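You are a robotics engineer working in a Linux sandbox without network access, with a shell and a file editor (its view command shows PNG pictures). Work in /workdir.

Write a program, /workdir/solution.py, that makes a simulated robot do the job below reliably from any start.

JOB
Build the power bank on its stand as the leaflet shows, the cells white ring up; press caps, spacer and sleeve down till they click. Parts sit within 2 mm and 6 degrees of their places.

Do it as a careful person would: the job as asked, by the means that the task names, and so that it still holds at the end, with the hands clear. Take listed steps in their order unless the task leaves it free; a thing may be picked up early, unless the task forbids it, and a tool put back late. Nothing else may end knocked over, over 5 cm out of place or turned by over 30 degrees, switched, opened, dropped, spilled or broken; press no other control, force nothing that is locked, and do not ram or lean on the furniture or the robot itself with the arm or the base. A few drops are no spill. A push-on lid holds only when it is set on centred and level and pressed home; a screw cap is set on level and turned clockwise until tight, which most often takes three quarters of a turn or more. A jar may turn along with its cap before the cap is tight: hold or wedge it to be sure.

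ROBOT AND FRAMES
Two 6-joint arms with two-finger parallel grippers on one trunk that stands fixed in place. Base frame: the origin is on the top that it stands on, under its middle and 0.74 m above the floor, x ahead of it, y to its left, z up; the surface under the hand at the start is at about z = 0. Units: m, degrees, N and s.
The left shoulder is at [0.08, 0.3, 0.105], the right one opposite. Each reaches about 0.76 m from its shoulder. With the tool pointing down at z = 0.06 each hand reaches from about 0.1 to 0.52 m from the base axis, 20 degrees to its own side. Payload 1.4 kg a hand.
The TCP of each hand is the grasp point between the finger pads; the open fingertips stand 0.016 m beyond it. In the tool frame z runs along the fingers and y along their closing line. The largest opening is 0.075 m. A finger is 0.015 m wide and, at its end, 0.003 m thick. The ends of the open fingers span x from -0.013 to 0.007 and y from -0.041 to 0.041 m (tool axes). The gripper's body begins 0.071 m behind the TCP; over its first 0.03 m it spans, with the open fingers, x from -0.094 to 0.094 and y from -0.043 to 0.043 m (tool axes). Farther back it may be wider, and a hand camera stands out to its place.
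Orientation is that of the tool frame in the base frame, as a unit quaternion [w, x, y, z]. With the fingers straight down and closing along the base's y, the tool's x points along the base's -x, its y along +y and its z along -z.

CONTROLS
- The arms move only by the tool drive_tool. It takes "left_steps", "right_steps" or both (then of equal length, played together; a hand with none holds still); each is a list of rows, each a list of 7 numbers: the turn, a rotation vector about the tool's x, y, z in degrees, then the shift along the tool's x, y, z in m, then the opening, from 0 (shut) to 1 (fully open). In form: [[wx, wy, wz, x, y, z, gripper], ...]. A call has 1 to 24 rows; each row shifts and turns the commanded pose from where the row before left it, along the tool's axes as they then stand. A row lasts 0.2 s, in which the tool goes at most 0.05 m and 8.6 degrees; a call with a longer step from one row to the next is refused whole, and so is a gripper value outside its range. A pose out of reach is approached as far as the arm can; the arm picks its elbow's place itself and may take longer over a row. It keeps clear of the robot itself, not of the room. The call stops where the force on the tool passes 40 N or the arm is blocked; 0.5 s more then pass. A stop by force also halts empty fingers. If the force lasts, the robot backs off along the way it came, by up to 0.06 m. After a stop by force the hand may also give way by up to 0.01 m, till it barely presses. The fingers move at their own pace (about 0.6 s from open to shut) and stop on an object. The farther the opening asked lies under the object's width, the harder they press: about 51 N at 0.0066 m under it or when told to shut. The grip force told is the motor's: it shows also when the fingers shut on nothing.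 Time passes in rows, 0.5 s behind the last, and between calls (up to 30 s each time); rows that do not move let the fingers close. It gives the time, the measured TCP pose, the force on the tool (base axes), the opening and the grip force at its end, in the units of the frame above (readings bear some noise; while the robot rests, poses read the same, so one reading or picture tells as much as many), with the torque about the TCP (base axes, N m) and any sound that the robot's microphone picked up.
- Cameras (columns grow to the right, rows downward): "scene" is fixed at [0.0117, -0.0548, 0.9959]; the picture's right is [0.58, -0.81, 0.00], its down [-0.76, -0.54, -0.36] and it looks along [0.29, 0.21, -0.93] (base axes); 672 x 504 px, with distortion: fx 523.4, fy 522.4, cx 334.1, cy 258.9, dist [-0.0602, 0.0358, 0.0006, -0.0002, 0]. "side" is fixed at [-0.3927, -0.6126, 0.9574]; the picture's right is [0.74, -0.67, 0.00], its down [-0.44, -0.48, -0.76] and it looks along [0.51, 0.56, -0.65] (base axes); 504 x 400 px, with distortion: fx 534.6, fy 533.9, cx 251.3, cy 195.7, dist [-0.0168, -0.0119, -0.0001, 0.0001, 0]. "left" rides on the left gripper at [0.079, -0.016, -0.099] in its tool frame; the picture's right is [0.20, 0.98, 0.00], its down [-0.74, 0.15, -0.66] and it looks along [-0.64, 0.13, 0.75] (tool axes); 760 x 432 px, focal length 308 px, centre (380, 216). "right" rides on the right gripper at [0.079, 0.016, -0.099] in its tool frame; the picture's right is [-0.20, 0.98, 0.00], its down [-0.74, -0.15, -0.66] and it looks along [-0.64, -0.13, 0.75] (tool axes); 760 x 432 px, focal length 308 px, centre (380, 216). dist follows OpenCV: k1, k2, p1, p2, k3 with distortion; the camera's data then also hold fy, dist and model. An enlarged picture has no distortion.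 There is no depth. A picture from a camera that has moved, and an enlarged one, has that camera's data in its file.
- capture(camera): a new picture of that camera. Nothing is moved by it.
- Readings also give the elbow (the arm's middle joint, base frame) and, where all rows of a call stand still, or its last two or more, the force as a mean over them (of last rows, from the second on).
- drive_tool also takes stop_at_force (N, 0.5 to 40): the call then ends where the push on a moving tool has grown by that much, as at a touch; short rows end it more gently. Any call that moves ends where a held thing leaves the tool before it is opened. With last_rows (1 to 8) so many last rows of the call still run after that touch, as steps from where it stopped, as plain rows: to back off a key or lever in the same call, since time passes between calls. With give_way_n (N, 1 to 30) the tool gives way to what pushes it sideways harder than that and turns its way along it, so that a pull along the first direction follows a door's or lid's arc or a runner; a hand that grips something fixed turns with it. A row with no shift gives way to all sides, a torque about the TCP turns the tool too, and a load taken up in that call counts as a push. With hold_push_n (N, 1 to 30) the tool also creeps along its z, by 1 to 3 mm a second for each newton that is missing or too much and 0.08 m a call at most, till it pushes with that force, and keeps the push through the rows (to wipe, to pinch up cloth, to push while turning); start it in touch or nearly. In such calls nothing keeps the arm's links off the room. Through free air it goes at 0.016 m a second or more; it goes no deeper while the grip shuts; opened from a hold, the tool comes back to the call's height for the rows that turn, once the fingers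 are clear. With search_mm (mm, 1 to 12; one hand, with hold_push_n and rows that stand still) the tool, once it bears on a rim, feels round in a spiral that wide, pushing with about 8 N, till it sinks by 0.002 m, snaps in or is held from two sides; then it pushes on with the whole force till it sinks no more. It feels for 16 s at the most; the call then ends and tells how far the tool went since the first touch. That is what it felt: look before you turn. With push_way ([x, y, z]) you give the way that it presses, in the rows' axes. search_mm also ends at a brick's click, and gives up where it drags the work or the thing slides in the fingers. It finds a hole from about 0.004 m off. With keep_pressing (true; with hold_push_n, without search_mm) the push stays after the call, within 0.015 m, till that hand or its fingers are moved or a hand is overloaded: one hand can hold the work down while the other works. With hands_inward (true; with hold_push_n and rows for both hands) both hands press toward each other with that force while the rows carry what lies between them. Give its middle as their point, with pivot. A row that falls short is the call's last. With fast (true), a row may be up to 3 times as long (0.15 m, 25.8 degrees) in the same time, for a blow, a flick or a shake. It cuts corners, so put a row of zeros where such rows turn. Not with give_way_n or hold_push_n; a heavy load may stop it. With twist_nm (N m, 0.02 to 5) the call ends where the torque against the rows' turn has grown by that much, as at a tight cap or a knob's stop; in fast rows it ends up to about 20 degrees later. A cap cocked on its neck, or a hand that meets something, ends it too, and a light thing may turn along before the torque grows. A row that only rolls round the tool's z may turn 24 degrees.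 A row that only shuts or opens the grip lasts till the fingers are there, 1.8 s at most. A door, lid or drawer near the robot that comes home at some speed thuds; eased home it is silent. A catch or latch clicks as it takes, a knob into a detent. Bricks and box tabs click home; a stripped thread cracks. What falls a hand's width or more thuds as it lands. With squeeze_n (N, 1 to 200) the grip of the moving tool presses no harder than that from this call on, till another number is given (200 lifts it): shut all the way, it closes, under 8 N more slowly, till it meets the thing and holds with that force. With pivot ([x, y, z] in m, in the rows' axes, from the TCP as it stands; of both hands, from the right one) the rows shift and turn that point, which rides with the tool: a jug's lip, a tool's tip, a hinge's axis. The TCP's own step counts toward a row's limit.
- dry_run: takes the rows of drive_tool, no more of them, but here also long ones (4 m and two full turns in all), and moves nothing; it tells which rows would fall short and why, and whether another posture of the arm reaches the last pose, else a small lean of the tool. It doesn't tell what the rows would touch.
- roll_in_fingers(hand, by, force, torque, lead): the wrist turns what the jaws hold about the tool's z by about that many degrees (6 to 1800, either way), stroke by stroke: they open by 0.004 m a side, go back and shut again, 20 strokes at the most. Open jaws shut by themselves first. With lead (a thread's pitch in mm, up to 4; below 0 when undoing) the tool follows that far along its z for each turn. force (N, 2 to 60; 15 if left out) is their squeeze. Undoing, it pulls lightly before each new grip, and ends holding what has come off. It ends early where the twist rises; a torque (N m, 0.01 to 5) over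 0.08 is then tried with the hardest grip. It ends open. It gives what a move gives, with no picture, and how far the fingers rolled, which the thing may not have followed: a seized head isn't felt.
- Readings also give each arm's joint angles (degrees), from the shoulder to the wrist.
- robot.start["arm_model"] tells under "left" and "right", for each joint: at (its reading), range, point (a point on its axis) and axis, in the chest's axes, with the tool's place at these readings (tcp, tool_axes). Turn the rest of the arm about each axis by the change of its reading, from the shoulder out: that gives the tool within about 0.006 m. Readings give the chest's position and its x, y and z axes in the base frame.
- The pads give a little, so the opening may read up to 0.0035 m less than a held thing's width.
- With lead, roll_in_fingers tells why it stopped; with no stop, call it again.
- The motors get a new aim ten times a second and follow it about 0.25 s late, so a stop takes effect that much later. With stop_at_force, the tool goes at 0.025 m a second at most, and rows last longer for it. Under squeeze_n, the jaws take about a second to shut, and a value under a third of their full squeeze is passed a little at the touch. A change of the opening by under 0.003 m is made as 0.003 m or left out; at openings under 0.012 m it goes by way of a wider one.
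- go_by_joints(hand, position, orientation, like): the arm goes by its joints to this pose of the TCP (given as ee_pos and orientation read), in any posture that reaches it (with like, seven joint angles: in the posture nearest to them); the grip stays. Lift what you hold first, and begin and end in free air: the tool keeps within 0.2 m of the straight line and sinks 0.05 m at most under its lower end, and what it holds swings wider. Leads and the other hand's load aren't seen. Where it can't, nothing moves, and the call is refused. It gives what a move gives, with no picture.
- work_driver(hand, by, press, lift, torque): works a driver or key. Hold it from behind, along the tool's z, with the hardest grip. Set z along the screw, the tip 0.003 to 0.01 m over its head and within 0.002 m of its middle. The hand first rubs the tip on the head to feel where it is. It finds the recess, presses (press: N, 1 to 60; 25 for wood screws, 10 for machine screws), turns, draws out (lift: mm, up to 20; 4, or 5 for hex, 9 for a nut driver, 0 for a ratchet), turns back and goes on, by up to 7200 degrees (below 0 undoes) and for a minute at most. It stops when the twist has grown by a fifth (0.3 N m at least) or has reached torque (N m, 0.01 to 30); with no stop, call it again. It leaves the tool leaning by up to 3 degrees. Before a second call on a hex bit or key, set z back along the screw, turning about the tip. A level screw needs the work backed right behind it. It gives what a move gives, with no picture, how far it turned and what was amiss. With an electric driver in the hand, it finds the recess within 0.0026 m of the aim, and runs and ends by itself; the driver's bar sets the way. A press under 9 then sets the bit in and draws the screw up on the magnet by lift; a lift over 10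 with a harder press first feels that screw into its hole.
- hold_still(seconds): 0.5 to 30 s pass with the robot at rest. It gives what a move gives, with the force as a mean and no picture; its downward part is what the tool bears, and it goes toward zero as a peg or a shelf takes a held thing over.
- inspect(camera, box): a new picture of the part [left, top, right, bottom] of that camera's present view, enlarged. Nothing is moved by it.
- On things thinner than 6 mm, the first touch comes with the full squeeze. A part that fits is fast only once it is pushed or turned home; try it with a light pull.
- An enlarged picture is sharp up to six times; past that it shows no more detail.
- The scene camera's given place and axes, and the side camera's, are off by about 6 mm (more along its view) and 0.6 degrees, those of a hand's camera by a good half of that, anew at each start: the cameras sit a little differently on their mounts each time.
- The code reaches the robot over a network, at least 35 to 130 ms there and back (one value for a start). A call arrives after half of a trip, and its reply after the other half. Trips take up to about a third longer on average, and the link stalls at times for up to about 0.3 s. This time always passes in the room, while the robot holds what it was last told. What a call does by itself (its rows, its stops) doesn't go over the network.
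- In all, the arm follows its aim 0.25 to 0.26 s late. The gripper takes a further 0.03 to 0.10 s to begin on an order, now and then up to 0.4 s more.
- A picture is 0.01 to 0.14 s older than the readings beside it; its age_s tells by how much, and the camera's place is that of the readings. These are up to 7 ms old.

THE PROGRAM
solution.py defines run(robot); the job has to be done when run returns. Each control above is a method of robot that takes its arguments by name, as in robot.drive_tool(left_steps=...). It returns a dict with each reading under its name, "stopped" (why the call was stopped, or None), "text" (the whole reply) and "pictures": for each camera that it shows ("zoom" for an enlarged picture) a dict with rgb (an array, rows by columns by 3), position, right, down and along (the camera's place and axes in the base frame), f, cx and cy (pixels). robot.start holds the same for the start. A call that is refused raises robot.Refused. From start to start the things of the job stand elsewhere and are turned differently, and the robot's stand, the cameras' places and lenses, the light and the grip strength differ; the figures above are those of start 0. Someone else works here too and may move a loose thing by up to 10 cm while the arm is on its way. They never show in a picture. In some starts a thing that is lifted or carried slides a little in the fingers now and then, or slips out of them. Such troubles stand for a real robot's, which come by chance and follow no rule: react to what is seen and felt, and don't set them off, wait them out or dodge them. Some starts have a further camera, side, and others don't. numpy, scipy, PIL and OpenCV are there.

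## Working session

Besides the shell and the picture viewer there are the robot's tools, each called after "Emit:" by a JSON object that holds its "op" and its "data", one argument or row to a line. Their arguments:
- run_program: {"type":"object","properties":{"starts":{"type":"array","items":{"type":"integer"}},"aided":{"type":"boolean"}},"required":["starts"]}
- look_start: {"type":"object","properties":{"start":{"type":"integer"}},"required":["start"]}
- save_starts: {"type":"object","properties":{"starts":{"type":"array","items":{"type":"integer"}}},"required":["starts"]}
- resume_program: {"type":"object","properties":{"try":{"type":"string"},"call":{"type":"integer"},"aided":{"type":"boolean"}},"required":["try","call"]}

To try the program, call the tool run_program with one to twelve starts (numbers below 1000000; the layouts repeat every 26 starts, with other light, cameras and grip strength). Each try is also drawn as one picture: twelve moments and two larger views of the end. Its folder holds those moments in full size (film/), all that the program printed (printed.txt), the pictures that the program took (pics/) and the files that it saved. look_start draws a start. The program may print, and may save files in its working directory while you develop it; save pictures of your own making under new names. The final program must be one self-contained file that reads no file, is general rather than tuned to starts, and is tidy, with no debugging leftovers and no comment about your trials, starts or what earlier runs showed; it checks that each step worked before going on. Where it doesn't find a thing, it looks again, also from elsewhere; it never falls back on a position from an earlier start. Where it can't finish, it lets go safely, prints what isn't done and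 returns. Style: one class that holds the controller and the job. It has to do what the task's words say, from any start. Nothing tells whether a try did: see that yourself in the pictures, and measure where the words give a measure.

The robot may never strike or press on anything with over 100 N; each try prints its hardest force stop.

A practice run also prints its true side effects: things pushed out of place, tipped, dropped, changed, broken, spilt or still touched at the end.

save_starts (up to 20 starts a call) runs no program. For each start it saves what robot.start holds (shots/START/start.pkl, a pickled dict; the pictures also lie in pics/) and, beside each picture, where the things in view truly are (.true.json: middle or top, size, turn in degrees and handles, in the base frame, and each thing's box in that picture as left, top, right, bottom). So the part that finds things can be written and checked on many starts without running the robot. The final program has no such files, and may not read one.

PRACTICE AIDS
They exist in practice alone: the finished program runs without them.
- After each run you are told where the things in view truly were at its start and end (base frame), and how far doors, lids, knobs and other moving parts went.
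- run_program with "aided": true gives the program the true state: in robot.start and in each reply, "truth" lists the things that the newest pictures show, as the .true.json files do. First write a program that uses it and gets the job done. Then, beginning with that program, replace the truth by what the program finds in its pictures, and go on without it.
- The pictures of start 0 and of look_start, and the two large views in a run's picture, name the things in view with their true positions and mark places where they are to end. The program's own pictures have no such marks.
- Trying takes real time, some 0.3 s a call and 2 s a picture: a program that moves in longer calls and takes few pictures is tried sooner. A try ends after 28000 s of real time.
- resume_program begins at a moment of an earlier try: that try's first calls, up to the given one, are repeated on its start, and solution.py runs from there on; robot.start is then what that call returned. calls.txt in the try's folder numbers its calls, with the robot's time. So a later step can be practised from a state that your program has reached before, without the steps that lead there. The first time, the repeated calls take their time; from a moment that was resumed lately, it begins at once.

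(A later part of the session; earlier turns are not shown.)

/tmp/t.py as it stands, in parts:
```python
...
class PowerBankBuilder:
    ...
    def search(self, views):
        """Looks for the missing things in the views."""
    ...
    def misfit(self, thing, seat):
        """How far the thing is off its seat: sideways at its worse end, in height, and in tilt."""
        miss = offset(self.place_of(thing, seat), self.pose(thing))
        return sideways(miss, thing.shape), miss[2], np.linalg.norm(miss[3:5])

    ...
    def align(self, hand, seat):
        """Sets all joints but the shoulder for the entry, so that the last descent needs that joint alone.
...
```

```bash
cd /workdir; cat src/i_handle.py | sed -n 1,520p
```

```text
    # ------------------------------------------------------------ handling

    def look(self, hand, things, zoom=True):
        view = self.photograph(hand.camera, things if zoom else ())
        return [self.observe(view, thing) for thing in things]

    def feel(self, view, thing, least, *slips):
        """Observes a held thing that may have slid in the fingers, by so many times the usual slip."""
        return self.observe(view, thing, least, [finger_spread(thing.pose, SLIP * k ** 2) for k in slips])

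    def regard(self, hand, X):
        """Takes the held thing to one side of the pose X, higher up where there is little room on the way from
        there, and looks how it sits in the fingers."""
        thing = hand.held
        goal = self.posture(hand, X @ inv(thing.pose))

        def option(aside, up):
            q = self.posture(hand, shift(z=0.028 + up) @ X @ shift(y=aside) @ inv(thing.pose))
            room = self.clearance(hand, np.linspace(q, goal, 7)[:4]).min()
            return excess(0.012 - room, 0.004) + 30 * up, q

        sides = [min((option(aside, up) for up in (0, 0.03, 0.06)), key=lambda o: o[0]) for aside in (0.065, -0.065)]
        sides.sort(key=lambda o: o[0] + np.abs(o[1] - hand.read).sum() + excess(-self.route(hand, o[1])[1], 0.003))
        self.note('regard', *[o[0] / 1000 for o in sides], forward(hand.base, sides[0][1])[2, 3] - forward(hand.base, goal)[2, 3])
        for _, q in sides:
            self.travel(hand, q)
            if self.feel(self.photograph(hand.camera, [thing]), thing, 0.68, 0.4, 1.5):
                return
            if self.feel(self.photograph(hand.camera), thing, 0.75, 2.5):
                return
        raise Trouble(f'the {thing.kind} sits badly in the fingers')

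    def find_place(self, view, thing):
        """Observes the parts that show the thing's place, and tells whether any is seen. The stand slides easily."""
        return any([self.observe(view, guide, 0.6, (STILL, SHOVE) if guide is self.stand else (STILL,))
                    for guide in self.guides(thing)])

    def watch(self, hand):
        """Looks at the held thing close to its place, where the dark foot cap is lost in its own shadow. Tells
        whether the place is seen, for which the arm may have to be taken as farther off than it was thought."""
        thing = hand.held
        view = self.photograph(hand.camera, [thing] + self.guides(thing)[:1])
        if thing.kind != 'foot cap':
            self.feel(view, thing, 0.7, 0.05, 1)
        if self.find_place(view, thing):
            return True
        self.loosen(hand, WANDER)
        return self.find_place(view, thing)

    def lose(self, hand):
        thing, hand.held = hand.held, None
        self.miss(thing)

    def unsure(self, thing, across, up, tilt, spin):
        """Widens the estimate of a thing at rest: mm and degrees in the base's axes."""
        X = self.pose(thing)
        spin = 0.01 if thing.kind == 'cell' and X[2, 2] > 0.7 else spin
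        self.loosen(thing, level_spread(X, across, across, up, tilt, tilt, spin))

    def rise(self, hand, height):
        X = self.pose(hand)
        self.glide(hand, frame(p=height * (EZ if hand.held else upward(X))) @ X, 0.04)

    def hover(self, hand, thing, grip, height):
        """Takes the hand to a height over its grip, and makes sure that the thing is still there."""
        self.attempt = (hand.name, X := self.pose(thing) @ grip)
        self.park(self.mate(hand))
        heights = height + min(2 * self.doubt(hand, thing), 0.03), height
        q = np.array([self.posture(hand, frame(p=way * h) @ X) for h in heights for way in (upward(X), EZ)])
        self.travel(hand, q[np.minimum(self.clearance(hand, q), 0.004).argmax()])
        if self.doubt(hand, hand.camera) > 0.003:
            self.study_fingers(hand)
        self.unsure(thing, 3, 0.3, 0.2, 3)
        self.confirm(self.photograph(hand.camera), thing)

    def confirm(self, view, thing):
        """Misses a thing that doesn't show. Where it was missed before and found again, less of it has to."""
        least = 0.45 if any(self.distance(thing, place) < 0 for place in thing.tried) else 0.6
        if not self.observe(view, thing, least, (STILL, level_spread(self.pose(thing), 8, 8, 5, 0.5, 0.5, 3))):
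            self.miss(thing)
            thing.tried.append(thing.last)
            raise Trouble(f'the {thing.kind} is not where it was')

    def centre(self, hand, thing, above, within):
        """Brings the open fingers to a pose over the thing, evenly on both sides of it."""
        self.move(hand, [self.posture(hand, above())], 0.3)
        if not self.look(hand, [thing])[0] and thing is not self.mate(hand).held:
            self.confirm(self.photograph(hand.camera, [thing]), thing)
        for _ in range(3):
            if abs(offset(above(), self.pose(hand))[1]) < within:
                break
            self.approach(hand, self.posture(hand, above()))

    def close_on(self, hand, thing, width, leeway=0.0):
        """Shuts the fingers, and tells whether they have met the thing where it is that wide."""
        self.grip(hand, 0, squeeze_n=thing.part.squeeze)
        self.note('width', thing, self.width(hand))
        hand.bite = self.width(hand)
        return -4 * MM < hand.bite - width < 2 * MM + leeway

    def pick(self, leg):
        hand, thing, entry = leg.hand, leg.thing, leg.grip @ leg.skew
        self.relabel(thing, leg.turn)

        def over(height):
            X = self.pose(thing) @ entry
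            return frame(p=height * upward(X)) @ X

        askew = np.abs(rotvec(leg.skew[:3, :3]))
        width = leg.width + askew @ [0.01, 0, 0.02]
        depth = depth_of(self.pose(thing), thing.shape, entry) + askew[0] * width / 2
        q = np.array([self.posture(hand, over(height)) for height in (0, 0.015, 0.03)])
        near = [thing] + self.built() * (thing.parent is self.stand)
        hand.opening = max(width + np.array([0.03, 0.024, 0.019, 0.014]),
                           key=lambda w: min(self.clearance(hand, q, near, w).min(), 0.005) + (0.05 - askew[0]) * w)
        self.hover(hand, thing, entry, min(depth, 0.04) + 0.03)
        self.centre(hand, thing, lambda: over(depth + 0.012), 0.2 * (hand.opening - width))
        grounded = max(self.floor(thing) + 1.5 * MM - tip_height(over(0), hand.opening), 0)
        self.lower(hand, over(grounded), (0.7 if thing.part.thin else 2.5) * MM, max(depth / 2, 4 * MM))
        if grounded > 0.5 * MM:
            self.glide(hand, shift(z=-0.003) @ over(0), 0.012, scatter=None)
        if not self.close_on(hand, thing, leg.width, width - leg.width):
            self.grip(hand, max(self.width(hand), width) + 0.012)
            self.rise(hand, depth + 0.02)
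            if thing.strayed:
                self.miss(thing)
            raise Trouble(f'the {thing.kind} was not gripped well')
        halfway = offset(leg.grip, entry) / 2
        X = inv(nudge(leg.grip, halfway + offset(entry, self.relative(thing, hand)[0]) * [1, 0, 1, 0, 1, 0]))
        seated = thing.parent is self.stand
        thing.home = None if seated or thing.strayed or askew.any() else self.pose(thing)
        yielded = np.diag(np.r_[0.005 * askew[[0, 0, 0]], askew / 2] ** 2)
        self.take(hand, thing, X, spread(1, 0.3, 1, 1, 1.5, 0.5) + yielded)
        self.rise(hand, 0.025 + seated * thing.part.lead)

    def rake(self, thing, hand, start, pull):
        """Lowers the closed fingers at a thing and draws it along. As it may tumble, it is looked for anew."""
        hand.opening = 0.0
        self.hover(hand, thing, start, 0.035)
        self.centre(hand, thing, lambda: shift(z=0.02) @ self.pose(thing) @ start, 0.002)
        X = self.pose(thing) @ start
        self.lower(hand, X, 1.5 * MM)
        if thing.kind == 'plate' or self.flush(thing):
            X = shift(z=-2 * MM - self.give(hand)) @ X
            self.glide(hand, X, 0.012, scatter=None)
            self.note('bearing', self.push(hand) / 1000)
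        self.glide(hand, pull @ X, 0.02, X, scatter=None)
        self.note('raked', offset(pull @ X, self.pose(hand)), self.push(hand) / 1000)
        self.rise(hand, 0.035)
        thing.pose, self.caution = pull @ thing.pose, CAUTION
        self.miss(thing)
        self.look_around(LOOKOUTS[0])

    def take(self, hand, thing, X, cov):
        self.restart(thing, hand, X, finger_spread(X, cov))
        hand.held, thing.tried = thing, []

    def hand_over(self, giver):
        """Turns the held thing over by passing it to the other hand, and gives that hand."""
        thing, taker = giver.held, self.mate(giver)
        X, grip, width = self.meeting(giver)
        self.attempt = (giver.name, X)
        self.travel(giver, self.posture(giver, X))
        self.feel(self.photograph(giver.camera, [thing]), thing, 0.68, 0.4, 1.5)
        taker.opening = width + 0.024

        def before(distance):
            return self.pose(thing) @ grip @ shift(z=-distance)

        self.travel(taker, self.posture(taker, before(0.07)))
        for hand in self.hands:
            self.loosen(hand, WANDER)
        self.look(taker, [thing], zoom=False)
        self.centre(taker, thing, lambda: before(0.025), 0.002)
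        self.glide(taker, before(0), 0.015)
        self.look(taker, [thing])
        for _ in range(4):
            miss = offset(before(0), self.pose(taker))
            self.note('met', miss)
            if np.all(np.abs(miss[:3]) < np.array([3, 3, 1.2]) * MM) or np.linalg.norm(miss[:3]) > 0.012:
                break
            self.approach(taker, self.posture(taker, before(0)))
        X = inv(nudge(grip, offset(before(0), self.pose(taker)) * [1, 0, 1, 0, 1, 0]))
        if not self.close_on(taker, thing, width):
            self.grip(taker, width + 0.024)
            self.glide(taker, before(0.07))
            self.park(taker)
            raise Trouble(f'the {thing.kind} was not taken over')
        giver.held, thing.home = None, None
        self.take(taker, thing, X, spread(1.5, 0.5, 1.5, 2, 2, 2))
        self.grip(giver, self.width(giver) + 0.016)
        self.glide(giver, self.pose(giver) @ shift(z=-0.07), 0.04)
        self.park(giver)
        return taker

    def set_aside(self, hand):
        """Stands the held thing on the table, from where it can be fetched with a better grip."""
        self.feel(self.photograph(hand.camera), hand.held, 0.68, 0.4, 1.5)
        spot, cost = self.resting_spot(hand)
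        if cost > PASSING and hand.held.kind != 'sleeve':
            hand = self.hand_over(hand)
            spot, _ = self.resting_spot(hand)
        self.put_down(hand, spot)

    def release(self, hand, parent, gap):
        """Opens the fingers and draws them up till they are clear of the thing."""
        thing, hand.held = hand.held, None
        depth = depth_of(self.pose(thing), thing.shape, inv(thing.pose))
        self.attach(thing, parent)
        self.grip(hand, self.width(hand) + gap)
        self.rise(hand, depth + 0.02)
        return thing

    def put_down(self, hand, spot):
        thing = hand.held
        self.attempt = (hand.name, spot @ inv(thing.pose))
        self.park(self.mate(hand))
        self.travel(hand, self.posture(hand, shift(z=0.025) @ spot @ inv(thing.pose)))
        self.feel(self.photograph(hand.camera, [thing]), thing, 0.68, 0.4, 1.5)
        self.glide(hand, shift(z=0.008) @ spot @ inv(thing.pose))
        self.glide(hand, shift(z=-0.005) @ spot @ inv(thing.pose), 0.012, scatter=None)
        X = self.pose(thing)
        self.release(hand, None, 0.015)
        self.settle(hand, thing, shift(*(X - spot)[:2, 3]) @ spot)

    def settle(self, hand, thing, X, doubt=5):
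        """Looks where a thing that was let go at the pose X has come to rest, within some mm and degrees of it."""
        self.restart(thing, None, X, STILL)
        self.unsure(thing, doubt, 0.4, 0.3, doubt - 2)
        if not self.look(hand, [thing], zoom=False)[0]:
            self.miss(thing)
            raise Trouble(f'the {thing.kind} is not where it was set down')

    def relabel(self, thing, T):
        """Gives the thing other axes in which it has the same shape."""
        self.redefine(thing, thing.parent, thing.pose @ T, adjoint(inv(T)) @ np.eye(len(self.cov))[thing.slot])

    # ------------------------------------------------------------ the lying sleeve

    def tip(self, hand, X, dip, pinch, shares):
        """Turns the sleeve, which lies at the pose X, about its far edge by each share of the dip in turn."""
        self.follow(hand, [self.posture(hand, X @ hooking(DIPS[dip], s) @ PINCHES[pinch]) for s in shares], None)

    def hook(self, hand, sleeve, end, dip, pinch):
        """Tips up that end of the lying sleeve with one finger, and pinches its wall."""
        hand.opening = BITE * np.tan(DIPS[dip]) + 0.012
        self.hover(hand, sleeve, end @ BEFORE[dip, pinch], 0.03)
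        self.centre(hand, sleeve, lambda: self.pose(sleeve) @ end @ BEFORE[dip, pinch], 0.002)
        X = self.pose(sleeve) @ end
        self.glide(hand, X @ HOOKED[dip, pinch], 0.015)
        self.note('hooked', offset(X @ HOOKED[dip, pinch], self.pose(hand)))
        self.tip(hand, X, dip, pinch, eased(16))
        self.grip(hand, 0, squeeze_n=sleeve.part.squeeze)
        self.note('width', sleeve, self.width(hand))
        self.restart(sleeve, hand, inv(end @ RIM @ PINCHES[pinch]), spread(2, 0.5, 3, 2, 3, 1))
        hand.held, hand.bite, sleeve.home = sleeve, 0.0, None
        self.rise(hand, 0.02)
        if not self.feel(self.photograph(hand.camera), sleeve, 0.6, 0, 1):
            self.grip(hand, hand.opening + 0.03)
            self.lose(hand)
            raise Trouble('the sleeve was not caught')

    def lay_down(self, hand, spot, end, dip, pinch):
        """Sets the far edge of the pinched sleeve on the table and lowers it about that edge."""
        sleeve, X = hand.held, spot @ end
        self.travel(hand, self.posture(hand, shift(z=0.02) @ X @ TIPPED[dip, pinch]))
        self.glide(hand, shift(z=-0.002) @ X @ TIPPED[dip, pinch], 0.02, scatter=None)
        hand.held = None
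        self.restart(sleeve, None, spot, STILL)
        self.grip(hand, BITE * np.tan(DIPS[dip]) + 0.012)
        self.tip(hand, X, dip, pinch, 1 - eased(16))
        self.glide(hand, X @ BEFORE[dip, pinch])
        self.rise(hand, 0.03)
        self.settle(hand, sleeve, spot)

    def stand_up(self, sleeve, reluctance):
        """Sets the lying sleeve upright. Where its top end is hard to get at, it is first laid the other way round."""
        for hand in self.hands:
            self.park(hand)
        self.read_label(self.photograph(self.scene, [sleeve]), sleeve)
        costs = np.array([self.hook_costs(sleeve, self.pose(sleeve) @ end) for end in ENDS])
        costs[1] += 12 + reluctance
        other_end, h, dip, pinch = np.unravel_index(costs.argmin(), costs.shape)
        self.note('HOOK', other_end, h, dip, pinch, costs.min() / 1000, costs[1 - other_end].min() / 1000)
        hand = self.hands[h]
        self.hook(hand, sleeve, ENDS[other_end], dip, pinch)
        if other_end:
            spot, dip = self.turning_spot(hand, pinch)
            self.lay_down(hand, spot, ENDS[1], dip, pinch)
        else:
            self.set_aside(hand)

    # ------------------------------------------------------------ fitting

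    def guides(self, thing):
        """The built parts that show the thing's place: of the cells, the two that are nearest to it."""
        cells = sorted(self.built('cell'), key=lambda t: np.linalg.norm(self.relative(t, thing)[0][:2, 3]))
        groups = [cells[:2] if kind == 'cell' else self.built(kind) for kind in thing.part.guides]
        return [t for group in groups for t in group if t is not thing]

    def place_of(self, thing, seat, height=0.0):
        """The thing's pose at a height over its seat, going by where the part that takes it really sits."""
        base = self.built(thing.part.guides[0])[0]
        origin, stand = self.pose(base) @ inv(base.seat), self.pose(self.stand)
        axes = stand @ turn(EZ, yaw_of(inv(stand) @ origin)) @ seat
        entry = frame(axes[:3, :3], apply(origin, seat[:3, 3] + EZ * thing.part.lead))
        return entry @ shift(z=height - thing.part.lead)

    def misfit(self, thing, seat):
        """How far the thing is off its seat: sideways at its worse end, in height, and in tilt."""
        miss = offset(self.place_of(thing, seat), self.pose(thing))
        self.note('misfit', thing, miss)
        return sideways(miss, thing.shape), miss[2], np.linalg.norm(miss[3:5])

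    def crossing(self, hand, entry, q):
        """The posture, and the held thing's miss, when the shoulder alone lowers it from q to its entry."""
        q = q.copy()
        for _ in range(3):
            X = forward(hand.base, np.array([q, q + [0, 1e-4, 0, 0, 0, 0]]) + hand.error.sum(0))
            z = (inv(entry) @ X @ hand.held.pose)[:, 2, 3]
            q[1] -= z[0] * 1e-4 / (z[1] - z[0])
        return q, offset(entry, forward(hand.base, q + hand.error.sum(0)) @ hand.held.pose)

    def align(self, hand, seat):
        """Sets all joints but the shoulder for the entry, so that the last descent needs that joint alone.
        Each round turns just the joints whose own scatter is less than the miss that they mend."""
        thing = hand.held
        weights = np.array([1, 1, 0, 0.03, 0.03, lever(thing.shape)]) / MM
        goal = self.posture(hand, self.place_of(thing, seat, thing.part.lead) @ inv(thing.pose))
        goal[1] -= 0.008 / self.reach(hand)
        for attempt in range(12):
            self.approach(hand, goal)
            seen = self.watch(hand)
            entry = self.place_of(thing, seat, thing.part.lead)
            posture, miss = self.crossing(hand, entry, hand.read)
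            self.note('align', thing, miss, sideways(miss, thing.shape))
            level = np.linalg.norm(miss[3:5]) < 1.3 * DEG
            if seen and level and sideways(miss, thing.shape) < (0.7 + 0.05 * attempt) * MM:
                break
            rates = np.array([self.crossing(hand, entry, hand.read + 1e-3 * e)[1] - miss for e in np.eye(6)]).T / 1e-3
            goal = hand.read + best_turns(rates * weights[:, None], miss * weights)
            gap = (self.crossing(hand, entry, goal)[0][1] - goal[1]) * self.reach(hand)
            if not 0.0055 < gap < 0.013:
                goal[1] += (gap - 0.008) / self.reach(hand)
        return posture[1]

    def push(self, hand):
        return self.reading[hand.name + '_contact_force'][2]

    def sink(self, hand, seat, shoulder):
        """Lowers the held thing by the shoulder, past the given angle, till it is in or bears on something."""
        part = hand.held.part
        way = shoulder - hand.read[1] + part.sink / self.reach(hand)
        self.follow(hand, hand.read + np.outer(eased(8), SHOULDER_ONLY * way), None)
        for _ in range(8):
            inside = self.misfit(hand.held, seat)[1] < part.lead - part.sink + 0.5 * MM
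            if inside or self.push(hand) > (8 if part.sink > 2 * MM else 3):
                break
            self.send(hand, [hand.aim + SHOULDER_ONLY * 0.003 / self.reach(hand)])

    def count_parts(self, view):
        """Makes sure that the parts which are about to be covered are still in their seats."""
        for thing in itertools.chain(*self.uppermost()[:1]):
            fit = self.measure(view, thing, STILL)
            if fit and fit.share > 0.5 and fit.match < 0.3:
                self.miss(thing)
                raise Trouble(f'the {thing.kind} has left its seat')

    def insert(self, hand, seat):
        """Brings the held thing down onto its seat; lifts it again where it lands on a rim."""
        thing, part = hand.held, hand.held.part
        self.attempt = (hand.name, self.place_of(thing, seat) @ inv(thing.pose))
        for _ in range(3):
            self.regard(hand, self.place_of(thing, seat, part.lead + 0.008))
            view = self.photograph(hand.camera)
            if thing.kind == 'cell' and thing.strayed and self.read_ends([view], thing):
                raise Trouble('the cell is upside down')
            if thing.kind == 'dust cap':  # its guides are so near the camera that the arm's errors show the most
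                self.loosen(hand, WANDER)
                self.seek(view, self.guides(thing)[0])
            if not self.find_place(view, thing):
                raise Trouble('the stand is not in sight')
            self.count_parts(view)
            self.sink(hand, seat, self.align(hand, seat))
            if self.clicked:
                return
            self.watch(hand)
            aside, height, _ = self.misfit(thing, seat)
            if aside < 1.6 * MM if part.sink <= 2 * MM else aside < 3.5 * MM and height < part.lead - part.sink / 2:
                if part.lead > 0.01:
                    self.glide(hand, self.place_of(thing, seat, -0.004) @ inv(thing.pose), 0.015, scatter=None)
                return
            self.rise(hand, max(part.lead - height, 0) + 0.015)
        raise Trouble(f'the {thing.kind} does not go in')

    def press(self, hand):
        """Sends the command on down past what the tool bears on, till it clicks, pushes hard enough or is stopped."""
        X = forward(hand.base, hand.aim)
        self.unsure(self.stand, 1, 0, 0, 0.5)
        try:
            for depth in np.arange(1, 19) * self.give(hand):
                self.send(hand, [inverse(hand.base, shift(z=-depth) @ X)] * 2)
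                self.note('press', depth, self.push(hand) / 1000, self.pose(hand)[2, 3])
                if self.clicked or self.push(hand) > 36:
                    break
        except Trouble:
            if 'left the tool' in self.reading['text']:
                raise
            if not hand.anchored:
                return
        self.send(hand, [inverse(hand.base, shift(z=-d) @ X) for d in np.linspace(depth, 0, 4)[1:]])

    def relax(self, hand):
        """Takes the load off a held part, since a loaded catch would throw it out as the fingers open."""
        self.send(hand, [hand.read + hand.sag - 0.8 * hand.friction * SHOULDER_ONLY] * 2)

    def tap(self, hand, thing, grip, along, height, gap):
        """Presses a part home with the fingertips."""
        touch = shift(along, 0, height) @ touching(grip)
        self.grip(hand, gap, squeeze_n=20)
        self.glide(hand, shift(z=0.012) @ self.pose(thing) @ touch)
        view = self.photograph(hand.camera, self.guides(thing)[:1] + [thing])
        self.find_place(view, thing)
        if thing.kind != 'foot cap':
            self.observe(view, thing)
        self.lower(hand, shift(z=0.002) @ self.pose(thing) @ touch, 0.01)
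        self.glide(hand, shift(z=-0.004) @ self.pose(thing) @ touch, 0.012, scatter=None)
        self.press(hand)
        self.rise(hand, 0.03)
        self.grip(hand, 0.045)

    def check(self, hand, thing, seat):
        """Looks whether the thing, let go, is on its seat. The foot cap doesn't show in the stand's dark pocket."""
        self.restart(thing, self.stand, inv(self.pose(self.stand)) @ self.place_of(thing, seat, 1 * MM), STILL)
        self.unsure(thing, 1.5, 2.5, 2, 1.5)
        view = self.photograph(hand.camera, self.guides(thing) + [thing])
        in_sight = self.find_place(view, thing)
        if thing.kind == 'foot cap':
            return in_sight
        if not self.observe(view, thing, 0.6, (STILL, spread(5, 5, 5, 6, 5, 0.01 if thing.kind == 'cell' else 5))):
            self.miss(thing)
            raise Trouble(f'the {thing.kind} is not where it was let go')
        return self.on_seat(thing, seat)

    def on_seat(self, thing, seat):
        aside, height, tilt = self.misfit(thing, seat)
        return aside < 2.5 * MM and height < 3 * MM and tilt < (1.9 if thing.kind == 'plate' else 4) * DEG

    def count_in(self, thing, seat):
        """Takes the thing as fitted; one that has snapped in sits exactly."""
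        thing.seat, thing.last, self.clicked = seat, None, False
        if thing.part.snaps:
            self.restart(thing, self.stand, seat, spread(0.3, 0.3, 0.3, 0.3, 0.2, 0.3))
        else:
            self.attach(thing, self.stand)
            self.expect(self.stand, thing, seat, 0.6, 0.6, 0.6, 1, 0.5, 0.7)

    def set_on(self, hand, seat):
        """Puts the held thing on its seat and lets go of it, unless it slips out right there."""
        thing, part = hand.held, hand.held.part
        try:
            self.insert(hand, seat)
            if part.pushed and not self.clicked:
                self.press(hand)
            if part.snaps and not self.clicked:
                self.relax(hand)
            self.release(hand, self.stand, 0.007 if thing.kind in ('foot cap', 'plate') else 0.018)
        except Trouble:
            if thing.last is None or np.linalg.norm(apply(inv(self.pose(self.stand) @ seat), thing.last)[:2]) > 0.008:
                raise
            print(f'The {thing.kind} has slipped out right over its place.')
            thing.last = None
            self.grip(hand, 0.045)
            self.rise(hand, 0.025)

    def fit(self, hand, seat):
        """Fits the held thing. A part that snaps in is home once it has clicked, whatever then stops the arm;
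        any other is home when it is seen to be."""
        thing, part, grip, self.clicked = hand.held, hand.held.part, inv(hand.held.pose), False
        try:
            self.set_on(hand, seat)
            seated = self.clicked or self.check(hand, thing, seat)
            for tap in part.taps:
                if seated and not self.clicked:
                    self.tap(hand, thing, grip, *tap)
        except self.setbacks:
            if part.snaps and self.clicked:
                hand.held = None
                self.count_in(thing, seat)
            raise
        self.note('fitted', thing, seated, self.clicked)
        if not (self.clicked if part.snaps else seated):
            thing.strayed |= not part.snaps
            raise Trouble(f'the {thing.kind} is not home')
        self.count_in(thing, seat)

    # ------------------------------------------------------------ the job

    def loose(self, part):
        """The loose parts of a kind; where none is known, it is looked for from ever other places."""
        for lookout in LOOKOUTS:
            if things := [t for t in self.found(part.kind) if t.seat is None]:
                return things
            self.look_around(lookout)
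        for thing in self.things:
            thing.tried = []
        self.troubles[len(self.built())] += 3
        raise Trouble(f'no {part.kind} is in sight')

    def coax(self, part):
        """Rakes a part that lies askew in the foot cap, whose walls keep the fingers from its edges, to its seat."""
        for _ in range(3):
            thing = self.loose(part)[0]
            seat = min(self.free_seats(part), key=lambda seat: self.misfit(thing, seat)[0])
            aside, _, tilt = self.misfit(thing, seat)
            if self.on_seat(thing, seat) or aside > 0.02 or tilt > 40 * DEG:
                return
            self.rake(thing, *self.way_in(thing, seat))

    def fallen_home(self, part):
```

```bash
cd /workdir; sed -n 520,660p src/i_handle.py; grep -n "Part(" src/f_job.py | head -20; grep -n "dust" src/f_job.py
```

```text
    def fallen_home(self, part):
        """Counts in a part that is seen on a free seat and has clicked or needs no press; tells if there is one."""
        if part.kind == 'plate':
            self.coax(part)
        for thing, seat in itertools.product(self.loose(part), self.free_seats(part)):
            if (self.clicked if part.snaps else thing.strayed) and self.on_seat(thing, seat):
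                self.count_in(thing, seat)
                return True
        return False

    def fetch(self, part):
        """Gets a loose part of this kind into a hand that can fit it; gives the hand and the seat."""
        things = self.loose(part)
        for reluctance in (0, 6, 12, 24, 48, 96):
            if part.kind == 'sleeve' and self.pose(things[0])[2, 2] < -0.7:
                self.relabel(things[0], ENDS[1])
            if part.kind == 'sleeve' and self.pose(things[0])[2, 2] < 0.7:
                self.stand_up(things[0], 3 * reluctance)
                continue
            leg = min((self.plan(t, reluctance) for t in things), key=lambda leg: leg.cost)
            self.note('plan', leg)
            things = [leg.thing]
            if leg.effort > 18 and (way := self.way_out(leg.thing, leg.effort + 5 - reluctance)):
                self.rake(leg.thing, *way)
                things = self.loose(part)
                continue
            self.pick(leg)
            if leg.seat is not None:
                return leg.hand, leg.seat
            self.set_aside(leg.hand)
        raise Trouble(f'the {part.kind} cannot be brought to the stand')

    def look_around(self, lookout):
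        """Looks what has gone from its place, and where it is."""
        views = self.views_from(*lookout)
        for thing in self.found():
            if thing is self.stand:
                self.observe(views[-1], thing, 0.7, (STILL, SHOVE, 50 * SHOVE))
            elif thing.parent is None:
                pushed = level_spread(self.pose(thing), 5, 5, 0.1, 0.1, 0.1, 6)
                if not self.observe(views[-1], thing, 0.8, (STILL, pushed)) and self.gone(views[-1], thing):
                    self.miss(thing)
        self.search(views)
        for thing in self.things:
            if thing.last is not None or thing.pose is None and thing.part.seats:
                self.track_down(thing, views)
        if all(thing.last is None for thing in self.things):
            self.review(views[-1])

    def review(self, overview):
        """Looks, from the top down, whether uncovered parts that only rest in their seats have been knocked off."""
        top = apply(self.pose(self.stand), EZ * self.stack_height())
        if any(self.distance(thing, top) < 0.005 for thing in self.found() if thing.seat is None):
            return
        for things in self.uppermost():
            fallen = [thing for thing in things if not self.in_place(thing, overview)]
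            for thing in fallen:
                self.miss(thing)
            if len(fallen) < len(things):
                return

    def let_go(self):
        """Draws the hands back from whatever they are close to, and sets down what they hold."""
        for hand in self.hands:
            if hand.held and self.width(hand) < 0.4 * hand.bite:
                self.lose(hand)
            if not hand.held and self.width(hand) > hand.opening + 2 * MM:
                self.grip(hand, self.width(hand) + 0.008)
            higher = shift(z=0.03) @ self.pose(hand)
            if self.clearance(hand, hand.read) < 0 < body_room(hand, self.posture(hand, higher)):
                self.rise(hand, 0.03)
        for hand in self.hands:
            if hand.held:
                self.put_down(hand, self.easy_spot(hand) if hand.held.home is None else hand.held.home)

    def recover(self):
        """After a trouble: notes the grip that failed, frees the hands, and looks what has changed."""
        self.failures += [self.attempt] * bool(self.attempt)
        self.attempt = None
        self.let_go()
        self.look_around(LOOKOUTS[0])

    def wanted(self):
        """The parts that are still to be fitted, in the leaflet's order."""
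        return [part for part in PARTS.values() if len(self.built(part.kind)) < len(part.seats)]

    def build(self):
        calm = True
        while self.wanted():
            part = self.wanted()[0]
            try:
                if not calm:
                    self.recover()
                    calm = True
                elif not self.fallen_home(part):
                    self.fit(*self.fetch(part))
                    self.caution = CAUTION
                    self.note('done', part)
            except self.setbacks as trouble:
                print(f'{part.kind}: {trouble}')
                self.note('TROUBLE', str(trouble))
                calm = False
                self.troubles[len(self.built())] += 1
                if self.troubles.max() >= 16:
                    raise Trouble(f'the {part.kind} could not be fitted') from trouble

    def withdraw(self):
        """Sets down whatever is still held, and folds the arms away from the stand."""
        for _ in range(3):
            try:
                self.let_go()
                for hand in self.hands:
                    self.park(hand, -45 if self.pose(self.stand)[1, 3] / hand.base[1] > 1.2 else 60)
                return
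            except self.setbacks as trouble:
                print(f'withdrawing: {trouble}')

    def report(self):
        """Prints what isn't done, after a last look whether the closed pack still stands."""
        if not all(self.observe(self.overview(), cap, 0.6, (STILL, SHOVE)) for cap in self.built('top cap')):
            print('The pack is not seen on its stand.')
        missing = [part.kind for part in self.wanted()]
        print('Not fitted: ' + ', '.join(missing) + '.' if missing else 'All parts are fitted.')

    def note(self, *what):
        pass

    def run(self):
        try:
            self.survey()
            try:
                self.build()
            finally:
                self.withdraw()
        except self.setbacks as trouble:
            print(f'Giving up: {trouble}.')
        self.report()


def run(robot):
    PowerBankBuilder(robot).run()
76:    part('dust cap', [(x, 103.5) for x in PORTS], 5, 4, grips(12, [5]),
92:                *['dust cap'] * 2, *['cell'] * 5]
```

```bash
cd /workdir; grep -n "misfit dust\|Trouble\|trouble\|fitted dust\|does not go\|not home" runs/068_start167/log.txt | tail -50 | cut -c1-170
```

```text
1067:435 misfit dust cap [-0.7 -0.2 1.9 -0.4 0.3 -2.5] F [-0.2]
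1068:436 misfit dust cap [-0.2 -0.3 2.2 -0.5 0.3 -2.5] F [2.7]
1069:437 misfit dust cap [-0.7 -0.6 1.5 -0.7 0.5 -2.5] F [3.5]
1070:438 misfit dust cap [-0.2 -0.6 1.3 -0.8 0.6 -2.5] F [5.7]
1074:439 misfit dust cap [0.3 0.0 2.5 -0.6 0.4 -2.5] F [5.7]
1079:443 misfit dust cap [0.5 0.1 0.4 0.1 0.6 -1.4] F []
1094:456 fitted dust cap True True
1133:475 misfit dust cap [-0.9 -0.7 2.9 0.6 -0.3 1.0] F [0.0]
1134:476 misfit dust cap [-1.2 -0.9 2.2 0.7 -0.2 1.0] F [1.2]
1135:477 misfit dust cap [-1.0 -0.7 2.2 0.9 -0.1 1.0] F [2.6]
1136:478 misfit dust cap [-1.3 -0.9 1.5 0.9 0.0 1.0] F [3.5]
1137:479 misfit dust cap [-0.9 -1.0 1.2 1.0 0.0 1.0] F [4.7]
1141:480 misfit dust cap [-0.4 -0.8 2.9 1.0 0.8 1.0] F [4.7]
1147:484 misfit dust cap [4.4 -0.8 2.9 -6.0 -7.6 -9.3] F []
1148:484 fitted dust cap False False
1149:484 TROUBLE the dust cap is not home
1202:519 misfit dust cap [0.4 -0.6 3.9 0.3 0.8 -0.2] F [-0.1]
1203:520 misfit dust cap [1.1 -1.0 3.3 0.3 0.8 -0.3] F [2.5]
1204:521 misfit dust cap [0.3 -0.5 2.5 0.1 1.0 -0.1] F [4.3]
1205:522 misfit dust cap [0.9 -0.6 2.4 0.2 1.0 -0.2] F [4.7]
1206:523 misfit dust cap [1.1 -0.8 2.7 0.0 1.1 -0.3] F [6.0]
1207:524 misfit dust cap [0.6 -0.8 2.1 -0.1 1.5 -0.2] F [7.7]
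1208:525 misfit dust cap [0.8 -1.1 1.9 -0.4 1.7 -0.3] F [9.5]
1212:526 misfit dust cap [0.1 -0.1 3.4 -0.2 1.5 -0.1] F [9.5]
1248:539 misfit dust cap [0.3 -0.4 2.8 0.1 0.9 -0.6] F [1.6]
1249:540 misfit dust cap [0.6 -1.0 2.2 0.0 0.9 -0.7] F [2.4]
1250:541 misfit dust cap [0.4 0.6 2.2 -0.0 1.1 -0.6] F [3.6]
1251:542 misfit dust cap [0.4 -0.3 2.1 -0.1 1.2 -0.6] F [4.3]
1252:543 misfit dust cap [0.7 -0.9 1.8 -0.2 1.4 -0.7] F [5.4]
1253:544 misfit dust cap [0.7 -0.8 1.8 -0.5 1.8 -0.7] F [7.2]
1254:545 misfit dust cap [0.6 -0.5 1.6 -0.6 1.8 -0.6] F [8.4]
1258:546 misfit dust cap [0.3 0.1 3.4 -0.4 1.4 -0.6] F [8.4]
1280:555 misfit dust cap [-0.0 -1.1 3.0 -0.3 -0.0 -1.6] F [-0.2]
1281:556 misfit dust cap [-0.3 -0.4 2.8 -0.4 0.1 -1.5] F [1.6]
1282:557 misfit dust cap [0.2 -0.4 3.1 -0.3 0.1 -1.6] F [3.1]
1283:558 misfit dust cap [-0.0 -0.9 2.3 -0.6 0.3 -1.6] F [4.3]
1284:559 misfit dust cap [0.3 -1.4 1.9 -0.8 0.7 -1.7] F [5.5]
1285:560 misfit dust cap [0.3 -1.4 2.3 -0.8 0.7 -1.7] F [7.7]
1286:561 misfit dust cap [-0.4 -1.0 1.1 -0.9 0.9 -1.6] F [7.9]
1290:562 misfit dust cap [-0.3 -0.1 3.5 -0.7 0.5 -1.5] F [7.9]
1292:563 TROUBLE the dust cap does not go in
1350:608 misfit dust cap [0.5 -0.7 3.0 -0.7 0.4 1.5] F [-0.4]
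1351:609 misfit dust cap [1.2 -0.0 2.1 -0.8 0.3 1.5] F [1.3]
1352:610 misfit dust cap [0.8 -0.3 1.6 -1.0 0.6 1.5] F [2.7]
1353:611 misfit dust cap [1.1 -0.9 1.0 -1.0 0.7 1.4] F [4.2]
1357:612 misfit dust cap [0.8 0.3 2.8 -0.8 0.1 1.5] F [4.2]
1362:616 misfit dust cap [1.0 0.2 0.4 -0.2 -0.2 -0.3] F []
1377:629 fitted dust cap True True
```

```bash
cd /workdir; sed -n 40,100p src/f_job.py; cat > /tmp/dust.py <<'E'
import glob,re,numpy as np
rows=[]
for f in sorted(glob.glob('runs/0[4-6]*/log.txt')):
    L=[l for l in open(f).read().split('\n') if re.search(r'misfit dust|align dust|fitted dust|TROUBLE|regard',l)]
    # sequences: align..., misfit(sink)..., misfit(watch), then either regard/TROUBLE (rejected) or misfit F [] + fitted
    for i,l in enumerate(L):
        if 'misfit dust' in l and 'F []' not in l and i+1<len(L) and not ('misfit dust' in L[i+1] and 'F []' not in L[i+1]):
            v=list(map(float,re.search(r'\[([^\]]*)\]',l).group(1).split()))
            nxt=' | '.join(x[:70] for x in L[i+1:i+3])
            rows.append((f.split('/')[1],v[2],np.hypot(v[0],v[1]),l[l.find('F ['):],nxt))
print(len(rows))
h=np.array([r[1] for r in rows]); print(np.histogram(h,bins=[-5,0,1,1.5,2,2.5,3,3.5,4,4.5,5,6,10]))
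for r in rows:
    if r[1]>2.8 or 'True True' not in r[4]: print(r[0],r[1],round(r[2],1),r[3],r[4][:130])
E
python3 /tmp/dust.py | tail -70
```

```text
                  guides=guides, pushed=pushed, taps=np.multiply(taps, MM), snaps=pushed or bool(taps),
                  waits=shift(z=waits * MM), thin=shape.high[2] < 0.02,
                  rests=[np.eye(4)] + [resting(kind, *tumble) for tumble in tumbles],
                  twins=[middle @ turn(EX, a * DEG) @ inv(middle) for a in twins])


def overturned(width, tips, thickness, along=(0, -32, 32)):
    """The grips on a long part that lies upside down or on its side."""
    return grips(width, [tips], along, roll=180) + grips(thickness, [width - 12], along[:1], roll=90, cost=2)


ALONG = (0, -32, 32)
PARTS = {p.kind: p for p in (
    part('stand', twins=[0]),
    part('holder', twins=[0]),
    part('foot cap', [(0, 14)], 4.5, 1.5, grips(29.4, [2.6], ALONG), [], overturned(29.4, 3, 9.8),
         20, ('stand',), taps=[(x, 5, 0) for x in (0, 15, -15)], waits=13, tumbles=[(EX, 180)]),
    part('plate', [(0, 19)], 7.5, 1, grips(21.4, [-0.6], ALONG), [], overturned(21.4, 0, 3),
         15, ('stand',), waits=13, tumbles=[(EX, 180)]),
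    part('spacer', [(0, 21)], 4, 2, grips(22.2, [10]) + grips(22.2, [17], cost=3),
         grips(22.2, [10], ALONG[1:]) + grips(22.2, [17], ALONG[1:], cost=3),
         grips(22.2, [10], ALONG, roll=180) + grips(22, [10], (-10.5, 10.5), roll=90),
         30, ('stand',), True, [(x, 22, 8) for x in (10.5, -10.5)], tumbles=[(EX, 90)], twins=(0, 90, 180, 270)),
    part('cell', [(x, 22) for x in ROW], 21, 6, grips(18.4, [50], leans=range(-40, 41, 10), bite=6),
         grips(18.4, [50], leans=[*range(-100, -49, 10), *range(50, 101, 10)], bite=6),
         grips(18.4, [50], leans=range(-105, 106, 15), bite=6, roll=180),
         25, ('spacer', 'stand', 'cell'), tumbles=[(EY, 90)]),
    part('bridge', [(0, 79.5)], 7.5, 6, grips(25.4, [3.5], ALONG), [], overturned(25.4, 3, 10.3),
         25, ('spacer', 'stand', 'cell'), waits=2.5),
    part('board', [(0, 89.8)], 4.7, 2, grips(18.5, [-1.7], ALONG) + grips(6.6, [3.5], PORTS, cost=2), [],
         overturned(18.5, 5, 2.5), 15, ('bridge', 'stand'), waits=13, tumbles=[(EX, 125), (EX, 180)]),
    part('sleeve', [(0, 19)], 71, 6, grips(29.4, [60, 46, 33]) + grips(29.4, [25], leans=(0, 10), cost=1),
         grips(29.4, [60], ALONG[1:]), [],
         30, ('bridge', 'stand', 'board'), True, tumbles=[(EX, 90)]),
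    part('top cap', [(0, 101.5)], 4, 2, grips(29.4, [3.8], ALONG), grips(29.4, [1.5], ALONG), overturned(29.4, 1, 7),
         20, ('sleeve', 'stand'), taps=[(x, 7, 14) for x in (0, 15, -15)], tumbles=[(EX, 180)]),
    part('dust cap', [(x, 103.5) for x in PORTS], 5, 4, grips(12, [5]),
         grips(12, [3]) + grips(20, [4], leans=range(-60, 61, 10), spin=90, cost=1), grips(6, [5.6], roll=180),
         15, ('top cap', 'sleeve'), taps=[(x, 9, 0) for x in (0, 1, -1)], tumbles=[(EX, 59), (EX, 90), (EX, 180)]))}

# Where there is no room for a straight grip, the fingers come askew, and the part gives way as they close.
SKEW_ANGLES = np.array([*itertools.product((0, -15, 15), (0, -18, 18)), (-30, 0), (30, 0)])
SKEWS = np.array([shift(z=TIP) @ turn(EX, a) @ turn(EZ, b) @ shift(z=-TIP) for a, b in SKEW_ANGLES * DEG])
SKEW_COSTS = np.abs(SKEW_ANGLES).sum(1) / 3
MEETINGS = np.array([flat(x, y, 0.19, yaw * DEG) @ turn(EY, -lean * DEG) @ DOWN @ turn(EZ, roll * DEG)
                     for x in (0.23, 0.29) for y in (-0.05, 0.05) for yaw in range(-90, 91, 30)
                     for lean in (40, 65, 90) for roll in range(-90, 91, 30)])
PASSING = 30
LOOKALIKES = (('spacer', 'top cap'), ('foot cap', 'holder', 'fingers'))
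PEEKS = np.array([turn(EZ, yaw * DEG) @ turn(EY, lean * DEG) @ DOWN @ shift(*back) for yaw in range(0, 360, 20)
                  for lean in (-30, -15, 0, 15, 30) for back in ((0.015, 0, -0.09), (0.03, 0, -0.13))])
SEARCH_ORDER = ['stand', 'plate', 'sleeve', 'top cap', 'bridge', 'board', 'spacer', 'holder', 'foot cap',
                *['dust cap'] * 2, *['cell'] * 5]

# The sleeve is too wide to be gripped as it lies. One finger dips into an open end, under the upper wall,
# and tips it up about its far edge till the wall is in line with the fingers and can be pinched.
ENDS = np.array([np.eye(4), shift(z=86 * MM) @ turn(EY, np.pi)])
RIM, FAR_EDGE, BITE = shift(0, 14.1 * MM, 86 * MM), shift(y=-14.7 * MM), 20 * MM
DIPS = np.array([28, 35, 42]) * DEG
PINCHES = np.array([shift(x * MM, 0, -BITE) @ turn(EY, lean * DEG) @ DOWN @ flip @ shift(z=-TIP)
                    for x in (-22, 0, 22) for lean in range(-45, 46, 15) for flip in FLIPS])
060_start150 2.7 0.8 F [10.4] 996 misfit dust cap [1.0 0.2 1.6 0.3 2.8 -0.2] F [] | 996 fitted dust cap False 0
060_start150 2.7 0.5 F [2.2] 1051 misfit dust cap [0.3 0.2 -0.3 -0.1 0.2 -0.2] F [] | 1089 fitted dust cap True 1
060_start151 0.6 0.8 F [2.5] 721 misfit dust cap [0.5 0.3 -0.1 0.1 0.5 -0.5] F [] | 721 fitted dust cap False 0
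060_start151 1.0 0.4 F [5.5] 762 misfit dust cap [0.7 0.2 0.6 -1.0 3.3 -0.4] F [] | 762 fitted dust cap False 0
060_start151 0.4 1.1 F [3.0] 798 misfit dust cap [1.0 -0.1 0.3 0.2 0.4 -0.2] F [] | 798 fitted dust cap False 0
060_start151 1.7 0.3 F [1.0] 849 misfit dust cap [0.6 -0.1 0.3 -0.1 0.7 0.2] F [] | 868 fitted dust cap True 1
060_start151 0.7 0.8 F [4.6] 958 misfit dust cap [0.6 -0.0 0.1 -0.1 1.0 0.4] F [] | 958 fitted dust cap False 0
060_start151 0.9 0.7 F [5.8] 1036 misfit dust cap [0.5 0.2 0.1 0.0 0.7 -0.3] F [] | 1036 fitted dust cap False 0
060_start151 1.4 1.3 F [8.3] 1098 misfit dust cap [0.8 -0.1 0.4 0.3 0.6 -0.6] F [] | 1098 fitted dust cap False 0
060_start151 2.4 0.2 F [5.2] 1150 misfit dust cap [0.4 -0.1 1.6 -0.9 2.4 -0.6] F [] | 1162 fitted dust cap True 1
060_start152 4.0 1.9 F [10.2] 485 align dust cap [-0.77 1.22 0.00 0.01 0.17 0.17] 1.46 | 487 align dust cap [-0.19 0.10 -0.00 -0.22 -0.31 2.01] 0.40
060_start152 4.0 1.4 F [9.5] 496 align dust cap [-0.87 -0.67 -0.00 -0.12 0.22 -0.12] 1.11 | 498 align dust cap [-1.02 -0.43 -0.00 0.10 -0.01 -0.50] 1.13
060_start152 0.5 0.6 F [3.9] 509 misfit dust cap [0.8 0.2 0.4 0.3 0.0 -0.3] F [] | 509 fitted dust cap False 0
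060_start152 1.3 0.1 F [10.9] 569 misfit dust cap [0.6 0.4 0.0 0.1 0.1 0.7] F [] | 569 fitted dust cap False 0
060_start152 2.5 1.0 F [11.0] 626 misfit dust cap [1.0 0.2 0.5 0.2 0.1 -0.9] F [] | 626 fitted dust cap False 0
060_start152 2.3 0.1 F [8.1] 706 misfit dust cap [0.9 0.2 0.8 -0.6 2.1 0.9] F [] | 717 fitted dust cap True 1
060_start152 1.9 0.1 F [8.5] 741 misfit dust cap [0.7 0.7 0.4 -0.3 0.5 -0.5] F [] | 741 fitted dust cap False 0
060_start153 1.6 0.4 F [-1.0] 426 misfit dust cap [0.7 -0.0 0.9 -0.8 1.9 -0.8] F [] | 426 fitted dust cap False 0
060_start153 1.5 0.1 F [8.6] 463 misfit dust cap [0.5 0.4 -0.4 0.3 0.3 -1.0] F [] | 463 fitted dust cap False 0
060_start153 1.1 0.6 F [1.3] 497 misfit dust cap [0.5 0.1 0.6 0.1 -0.2 -0.4] F [] | 497 fitted dust cap False 0
060_start153 1.0 0.3 F [0.8] 532 misfit dust cap [0.4 0.2 0.5 0.2 0.1 -0.4] F [] | 543 fitted dust cap True 1
060_start153 1.1 0.5 F [7.0] 566 misfit dust cap [0.4 -0.2 0.5 0.0 0.3 -0.3] F [] | 566 fitted dust cap False 0
060_start153 0.4 0.8 F [2.7] 598 misfit dust cap [0.5 0.3 0.7 0.2 -0.2 0.1] F [] | 598 fitted dust cap False 0
060_start153 1.0 0.9 F [2.2] 718 misfit dust cap [1.3 -0.2 0.7 -0.2 -0.4 -1.0] F [] | 718 fitted dust cap False 0
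060_start153 1.0 0.5 F [0.8] 756 misfit dust cap [0.6 0.1 0.6 0.2 -0.3 0.9] F [] | 769 fitted dust cap True 1
060_start154 1.2 0.1 F [0.7] 513 misfit dust cap [1.2 -0.5 3.7 0.3 -1.8 -3.3] F [] | 513 fitted dust cap False 0
060_start154 2.3 0.1 F [-0.3] 598 misfit dust cap [0.7 0.1 1.0 -0.6 0.8 -0.4] F [] | 598 fitted dust cap False 0
060_start154 0.9 1.9 F [-0.8] 655 misfit dust cap [0.2 -0.4 0.7 -0.1 -0.3 -0.6] F [] | 655 fitted dust cap False 0
060_start154 0.7 0.6 F [0.8] 721 misfit dust cap [0.5 0.2 -0.4 -0.2 0.2 -0.2] F [] | 732 fitted dust cap True 1
060_start154 0.9 2.1 F [2.6] 1211 misfit dust cap [1.2 -0.3 0.1 -0.1 0.5 -1.0] F [] | 1211 fitted dust cap False 0
060_start154 1.2 0.2 F [0.4] 1253 misfit dust cap [0.0 0.3 0.5 0.2 0.1 -0.2] F [] | 1253 fitted dust cap False 0
060_start155 1.8 0.4 F [0.4] 440 misfit dust cap [0.6 -0.1 0.4 -1.0 -0.0 0.7] F [] | 440 fitted dust cap False 0
060_start155 1.9 0.8 F [1.3] 478 misfit dust cap [0.6 0.1 0.8 0.1 0.6 -0.6] F [] | 478 fitted dust cap False 0
060_start155 0.5 0.7 F [2.6] 521 misfit dust cap [0.3 0.3 0.9 0.1 -0.1 -0.3] F [] | 521 fitted dust cap False 0
060_start155 0.3 0.9 F [2.7] 553 misfit dust cap [0.7 0.3 0.5 0.0 0.0 -0.2] F [] | 567 fitted dust cap True 1
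060_start155 0.9 0.9 F [1.5] 588 misfit dust cap [1.1 0.2 0.6 -0.2 -0.2 -0.4] F [] | 588 fitted dust cap False 0
060_start155 0.7 0.4 F [1.3] 628 misfit dust cap [0.6 -0.3 0.7 -0.2 0.0 -0.2] F [] | 628 fitted dust cap False 0
060_start155 0.9 0.3 F [0.1] 662 misfit dust cap [0.5 0.0 0.5 0.0 0.2 -0.2] F [] | 662 fitted dust cap False 0
060_start155 0.6 0.8 F [1.4] 750 misfit dust cap [0.6 -0.1 0.8 0.1 0.5 -0.6] F [] | 764 fitted dust cap True 1
065_start120 2.0 0.5 F [5.1] 625 misfit dust cap [0.7 0.2 1.2 -0.4 2.2 -1.5] F [] | 634 fitted dust cap True 1
065_start120 1.8 0.7 F [1.4] 718 misfit dust cap [0.8 -0.0 1.2 -0.6 2.0 -0.5] F [] | 731 fitted dust cap True 1
065_start123 1.4 0.6 F [2.8] 487 misfit dust cap [0.6 0.1 0.1 0.2 0.3 0.1] F [] | 499 fitted dust cap True 1
065_start123 1.6 0.4 F [-0.6] 542 misfit dust cap [0.7 -0.0 0.3 0.5 0.0 -0.5] F [] | 556 fitted dust cap True 1
065_start124 0.3 0.6 F [4.3] 422 misfit dust cap [0.5 0.2 0.5 0.1 0.2 -1.2] F [] | 435 fitted dust cap True 1
065_start124 0.8 0.8 F [5.0] 481 misfit dust cap [0.5 -0.0 0.5 0.2 0.1 -0.7] F [] | 491 fitted dust cap True 1
065_start127 2.0 0.7 F [8.8] 435 misfit dust cap [0.5 0.2 0.1 -0.0 0.3 -0.4] F [] | 449 fitted dust cap True 1
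065_start127 1.3 0.8 F [8.5] 477 misfit dust cap [1.1 0.3 0.6 -0.2 1.9 -1.6] F [] | 490 fitted dust cap True 1
065_start128 2.5 0.8 F [7.5] 678 misfit dust cap [0.9 -0.3 1.7 0.0 2.8 1.3] F [] | 692 fitted dust cap True 1
065_start128 1.5 0.3 F [3.3] 777 misfit dust cap [0.7 0.2 0.5 -0.4 1.0 -0.5] F [] | 789 fitted dust cap True 1
065_start134 1.4 0.6 F [3.4] 398 misfit dust cap [0.4 0.0 0.6 -0.4 0.9 -0.2] F [] | 410 fitted dust cap True 1
065_start134 2.0 1.4 F [8.7] 437 misfit dust cap [0.8 0.3 0.8 -0.0 -0.1 -0.4] F [] | 449 fitted dust cap True 1
065_start156 0.2 0.5 F [5.5] 376 misfit dust cap [0.3 -0.1 0.9 0.1 0.1 0.1] F [] | 390 fitted dust cap True 1
065_start156 1.8 0.3 F [5.2] 490 misfit dust cap [0.6 0.2 1.2 -0.5 1.8 2.0] F [] | 500 fitted dust cap True 1
065_start200 0.5 0.9 F [3.8] 527 misfit dust cap [0.8 0.1 0.1 -0.1 0.9 -0.6] F [] | 539 fitted dust cap True 1
065_start200 0.6 1.0 F [1.8] 585 misfit dust cap [0.8 0.4 0.5 -0.2 0.5 -0.7] F [] | 598 fitted dust cap True 1
065_start201 1.8 0.6 F [9.3] 465 misfit dust cap [0.4 0.1 2.7 0.2 -1.2 -0.4] F [] | 478 fitted dust cap True 1
065_start201 1.4 0.7 F [7.2] 507 misfit dust cap [0.4 0.0 0.9 0.2 0.2 -0.5] F [] | 522 fitted dust cap True 1
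065_start207 1.8 0.4 F [2.3] 488 misfit dust cap [0.8 -0.0 0.2 -0.4 0.9 0.2] F [] | 498 fitted dust cap True 1
065_start207 1.9 0.6 F [0.7] 521 misfit dust cap [1.0 -0.4 0.2 0.0 0.7 -0.9] F [] | 533 fitted dust cap True 1
065_start208 1.8 0.4 F [7.2] 407 misfit dust cap [0.7 0.0 1.1 -0.4 2.6 0.0] F [] | 418 fitted dust cap True 1
065_start208 0.2 1.1 F [3.0] 538 misfit dust cap [0.4 0.1 0.7 0.2 0.4 -0.2] F [] | 549 fitted dust cap True 1
065_start71 2.6 0.2 F [9.3] 522 misfit dust cap [0.5 0.1 0.4 -0.1 0.1 0.7] F [] | 535 fitted dust cap True 1
065_start71 1.7 0.7 F [2.3] 556 misfit dust cap [0.8 0.0 0.9 -0.4 1.8 -0.2] F [] | 569 fitted dust cap True 1
068_start161 3.3 0.3 F [9.9] 429 regard 0.00 0.00 28.20 | 434 align dust cap [1.76 1.39 -0.00 0.04 -0.27 -0.60] 2.29
068_start166 3.3 0.3 F [8.5] 487 regard 0.00 0.00 27.13 | 492 align dust cap [0.78 -4.55 0.00 -0.49 -0.16 -0.48] 4.67
068_start166 3.1 0.6 F [8.9] 505 regard 0.00 0.00 27.03 | 510 align dust cap [-0.07 -3.04 -0.00 -0.22 0.03 -0.28] 3.07
068_start167 2.9 0.9 F [4.7] 484 misfit dust cap [4.4 -0.8 2.9 -6.0 -7.6 -9.3] F [] | 484 fitted dust cap False False
068_start167 3.4 0.1 F [9.5] 527 regard 0.00 0.00 27.95 | 532 align dust cap [0.85 -2.22 -0.00 0.14 0.28 -0.70] 2.46
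068_start167 3.4 0.3 F [8.4] 547 regard 0.00 0.00 27.99 | 552 align dust cap [0.61 -2.95 0.00 0.06 0.22 -0.64] 3.09
068_start167 3.5 0.3 F [7.9] 563 TROUBLE the dust cap does not go in | 598 regard 0.00 0.00 27.82
```

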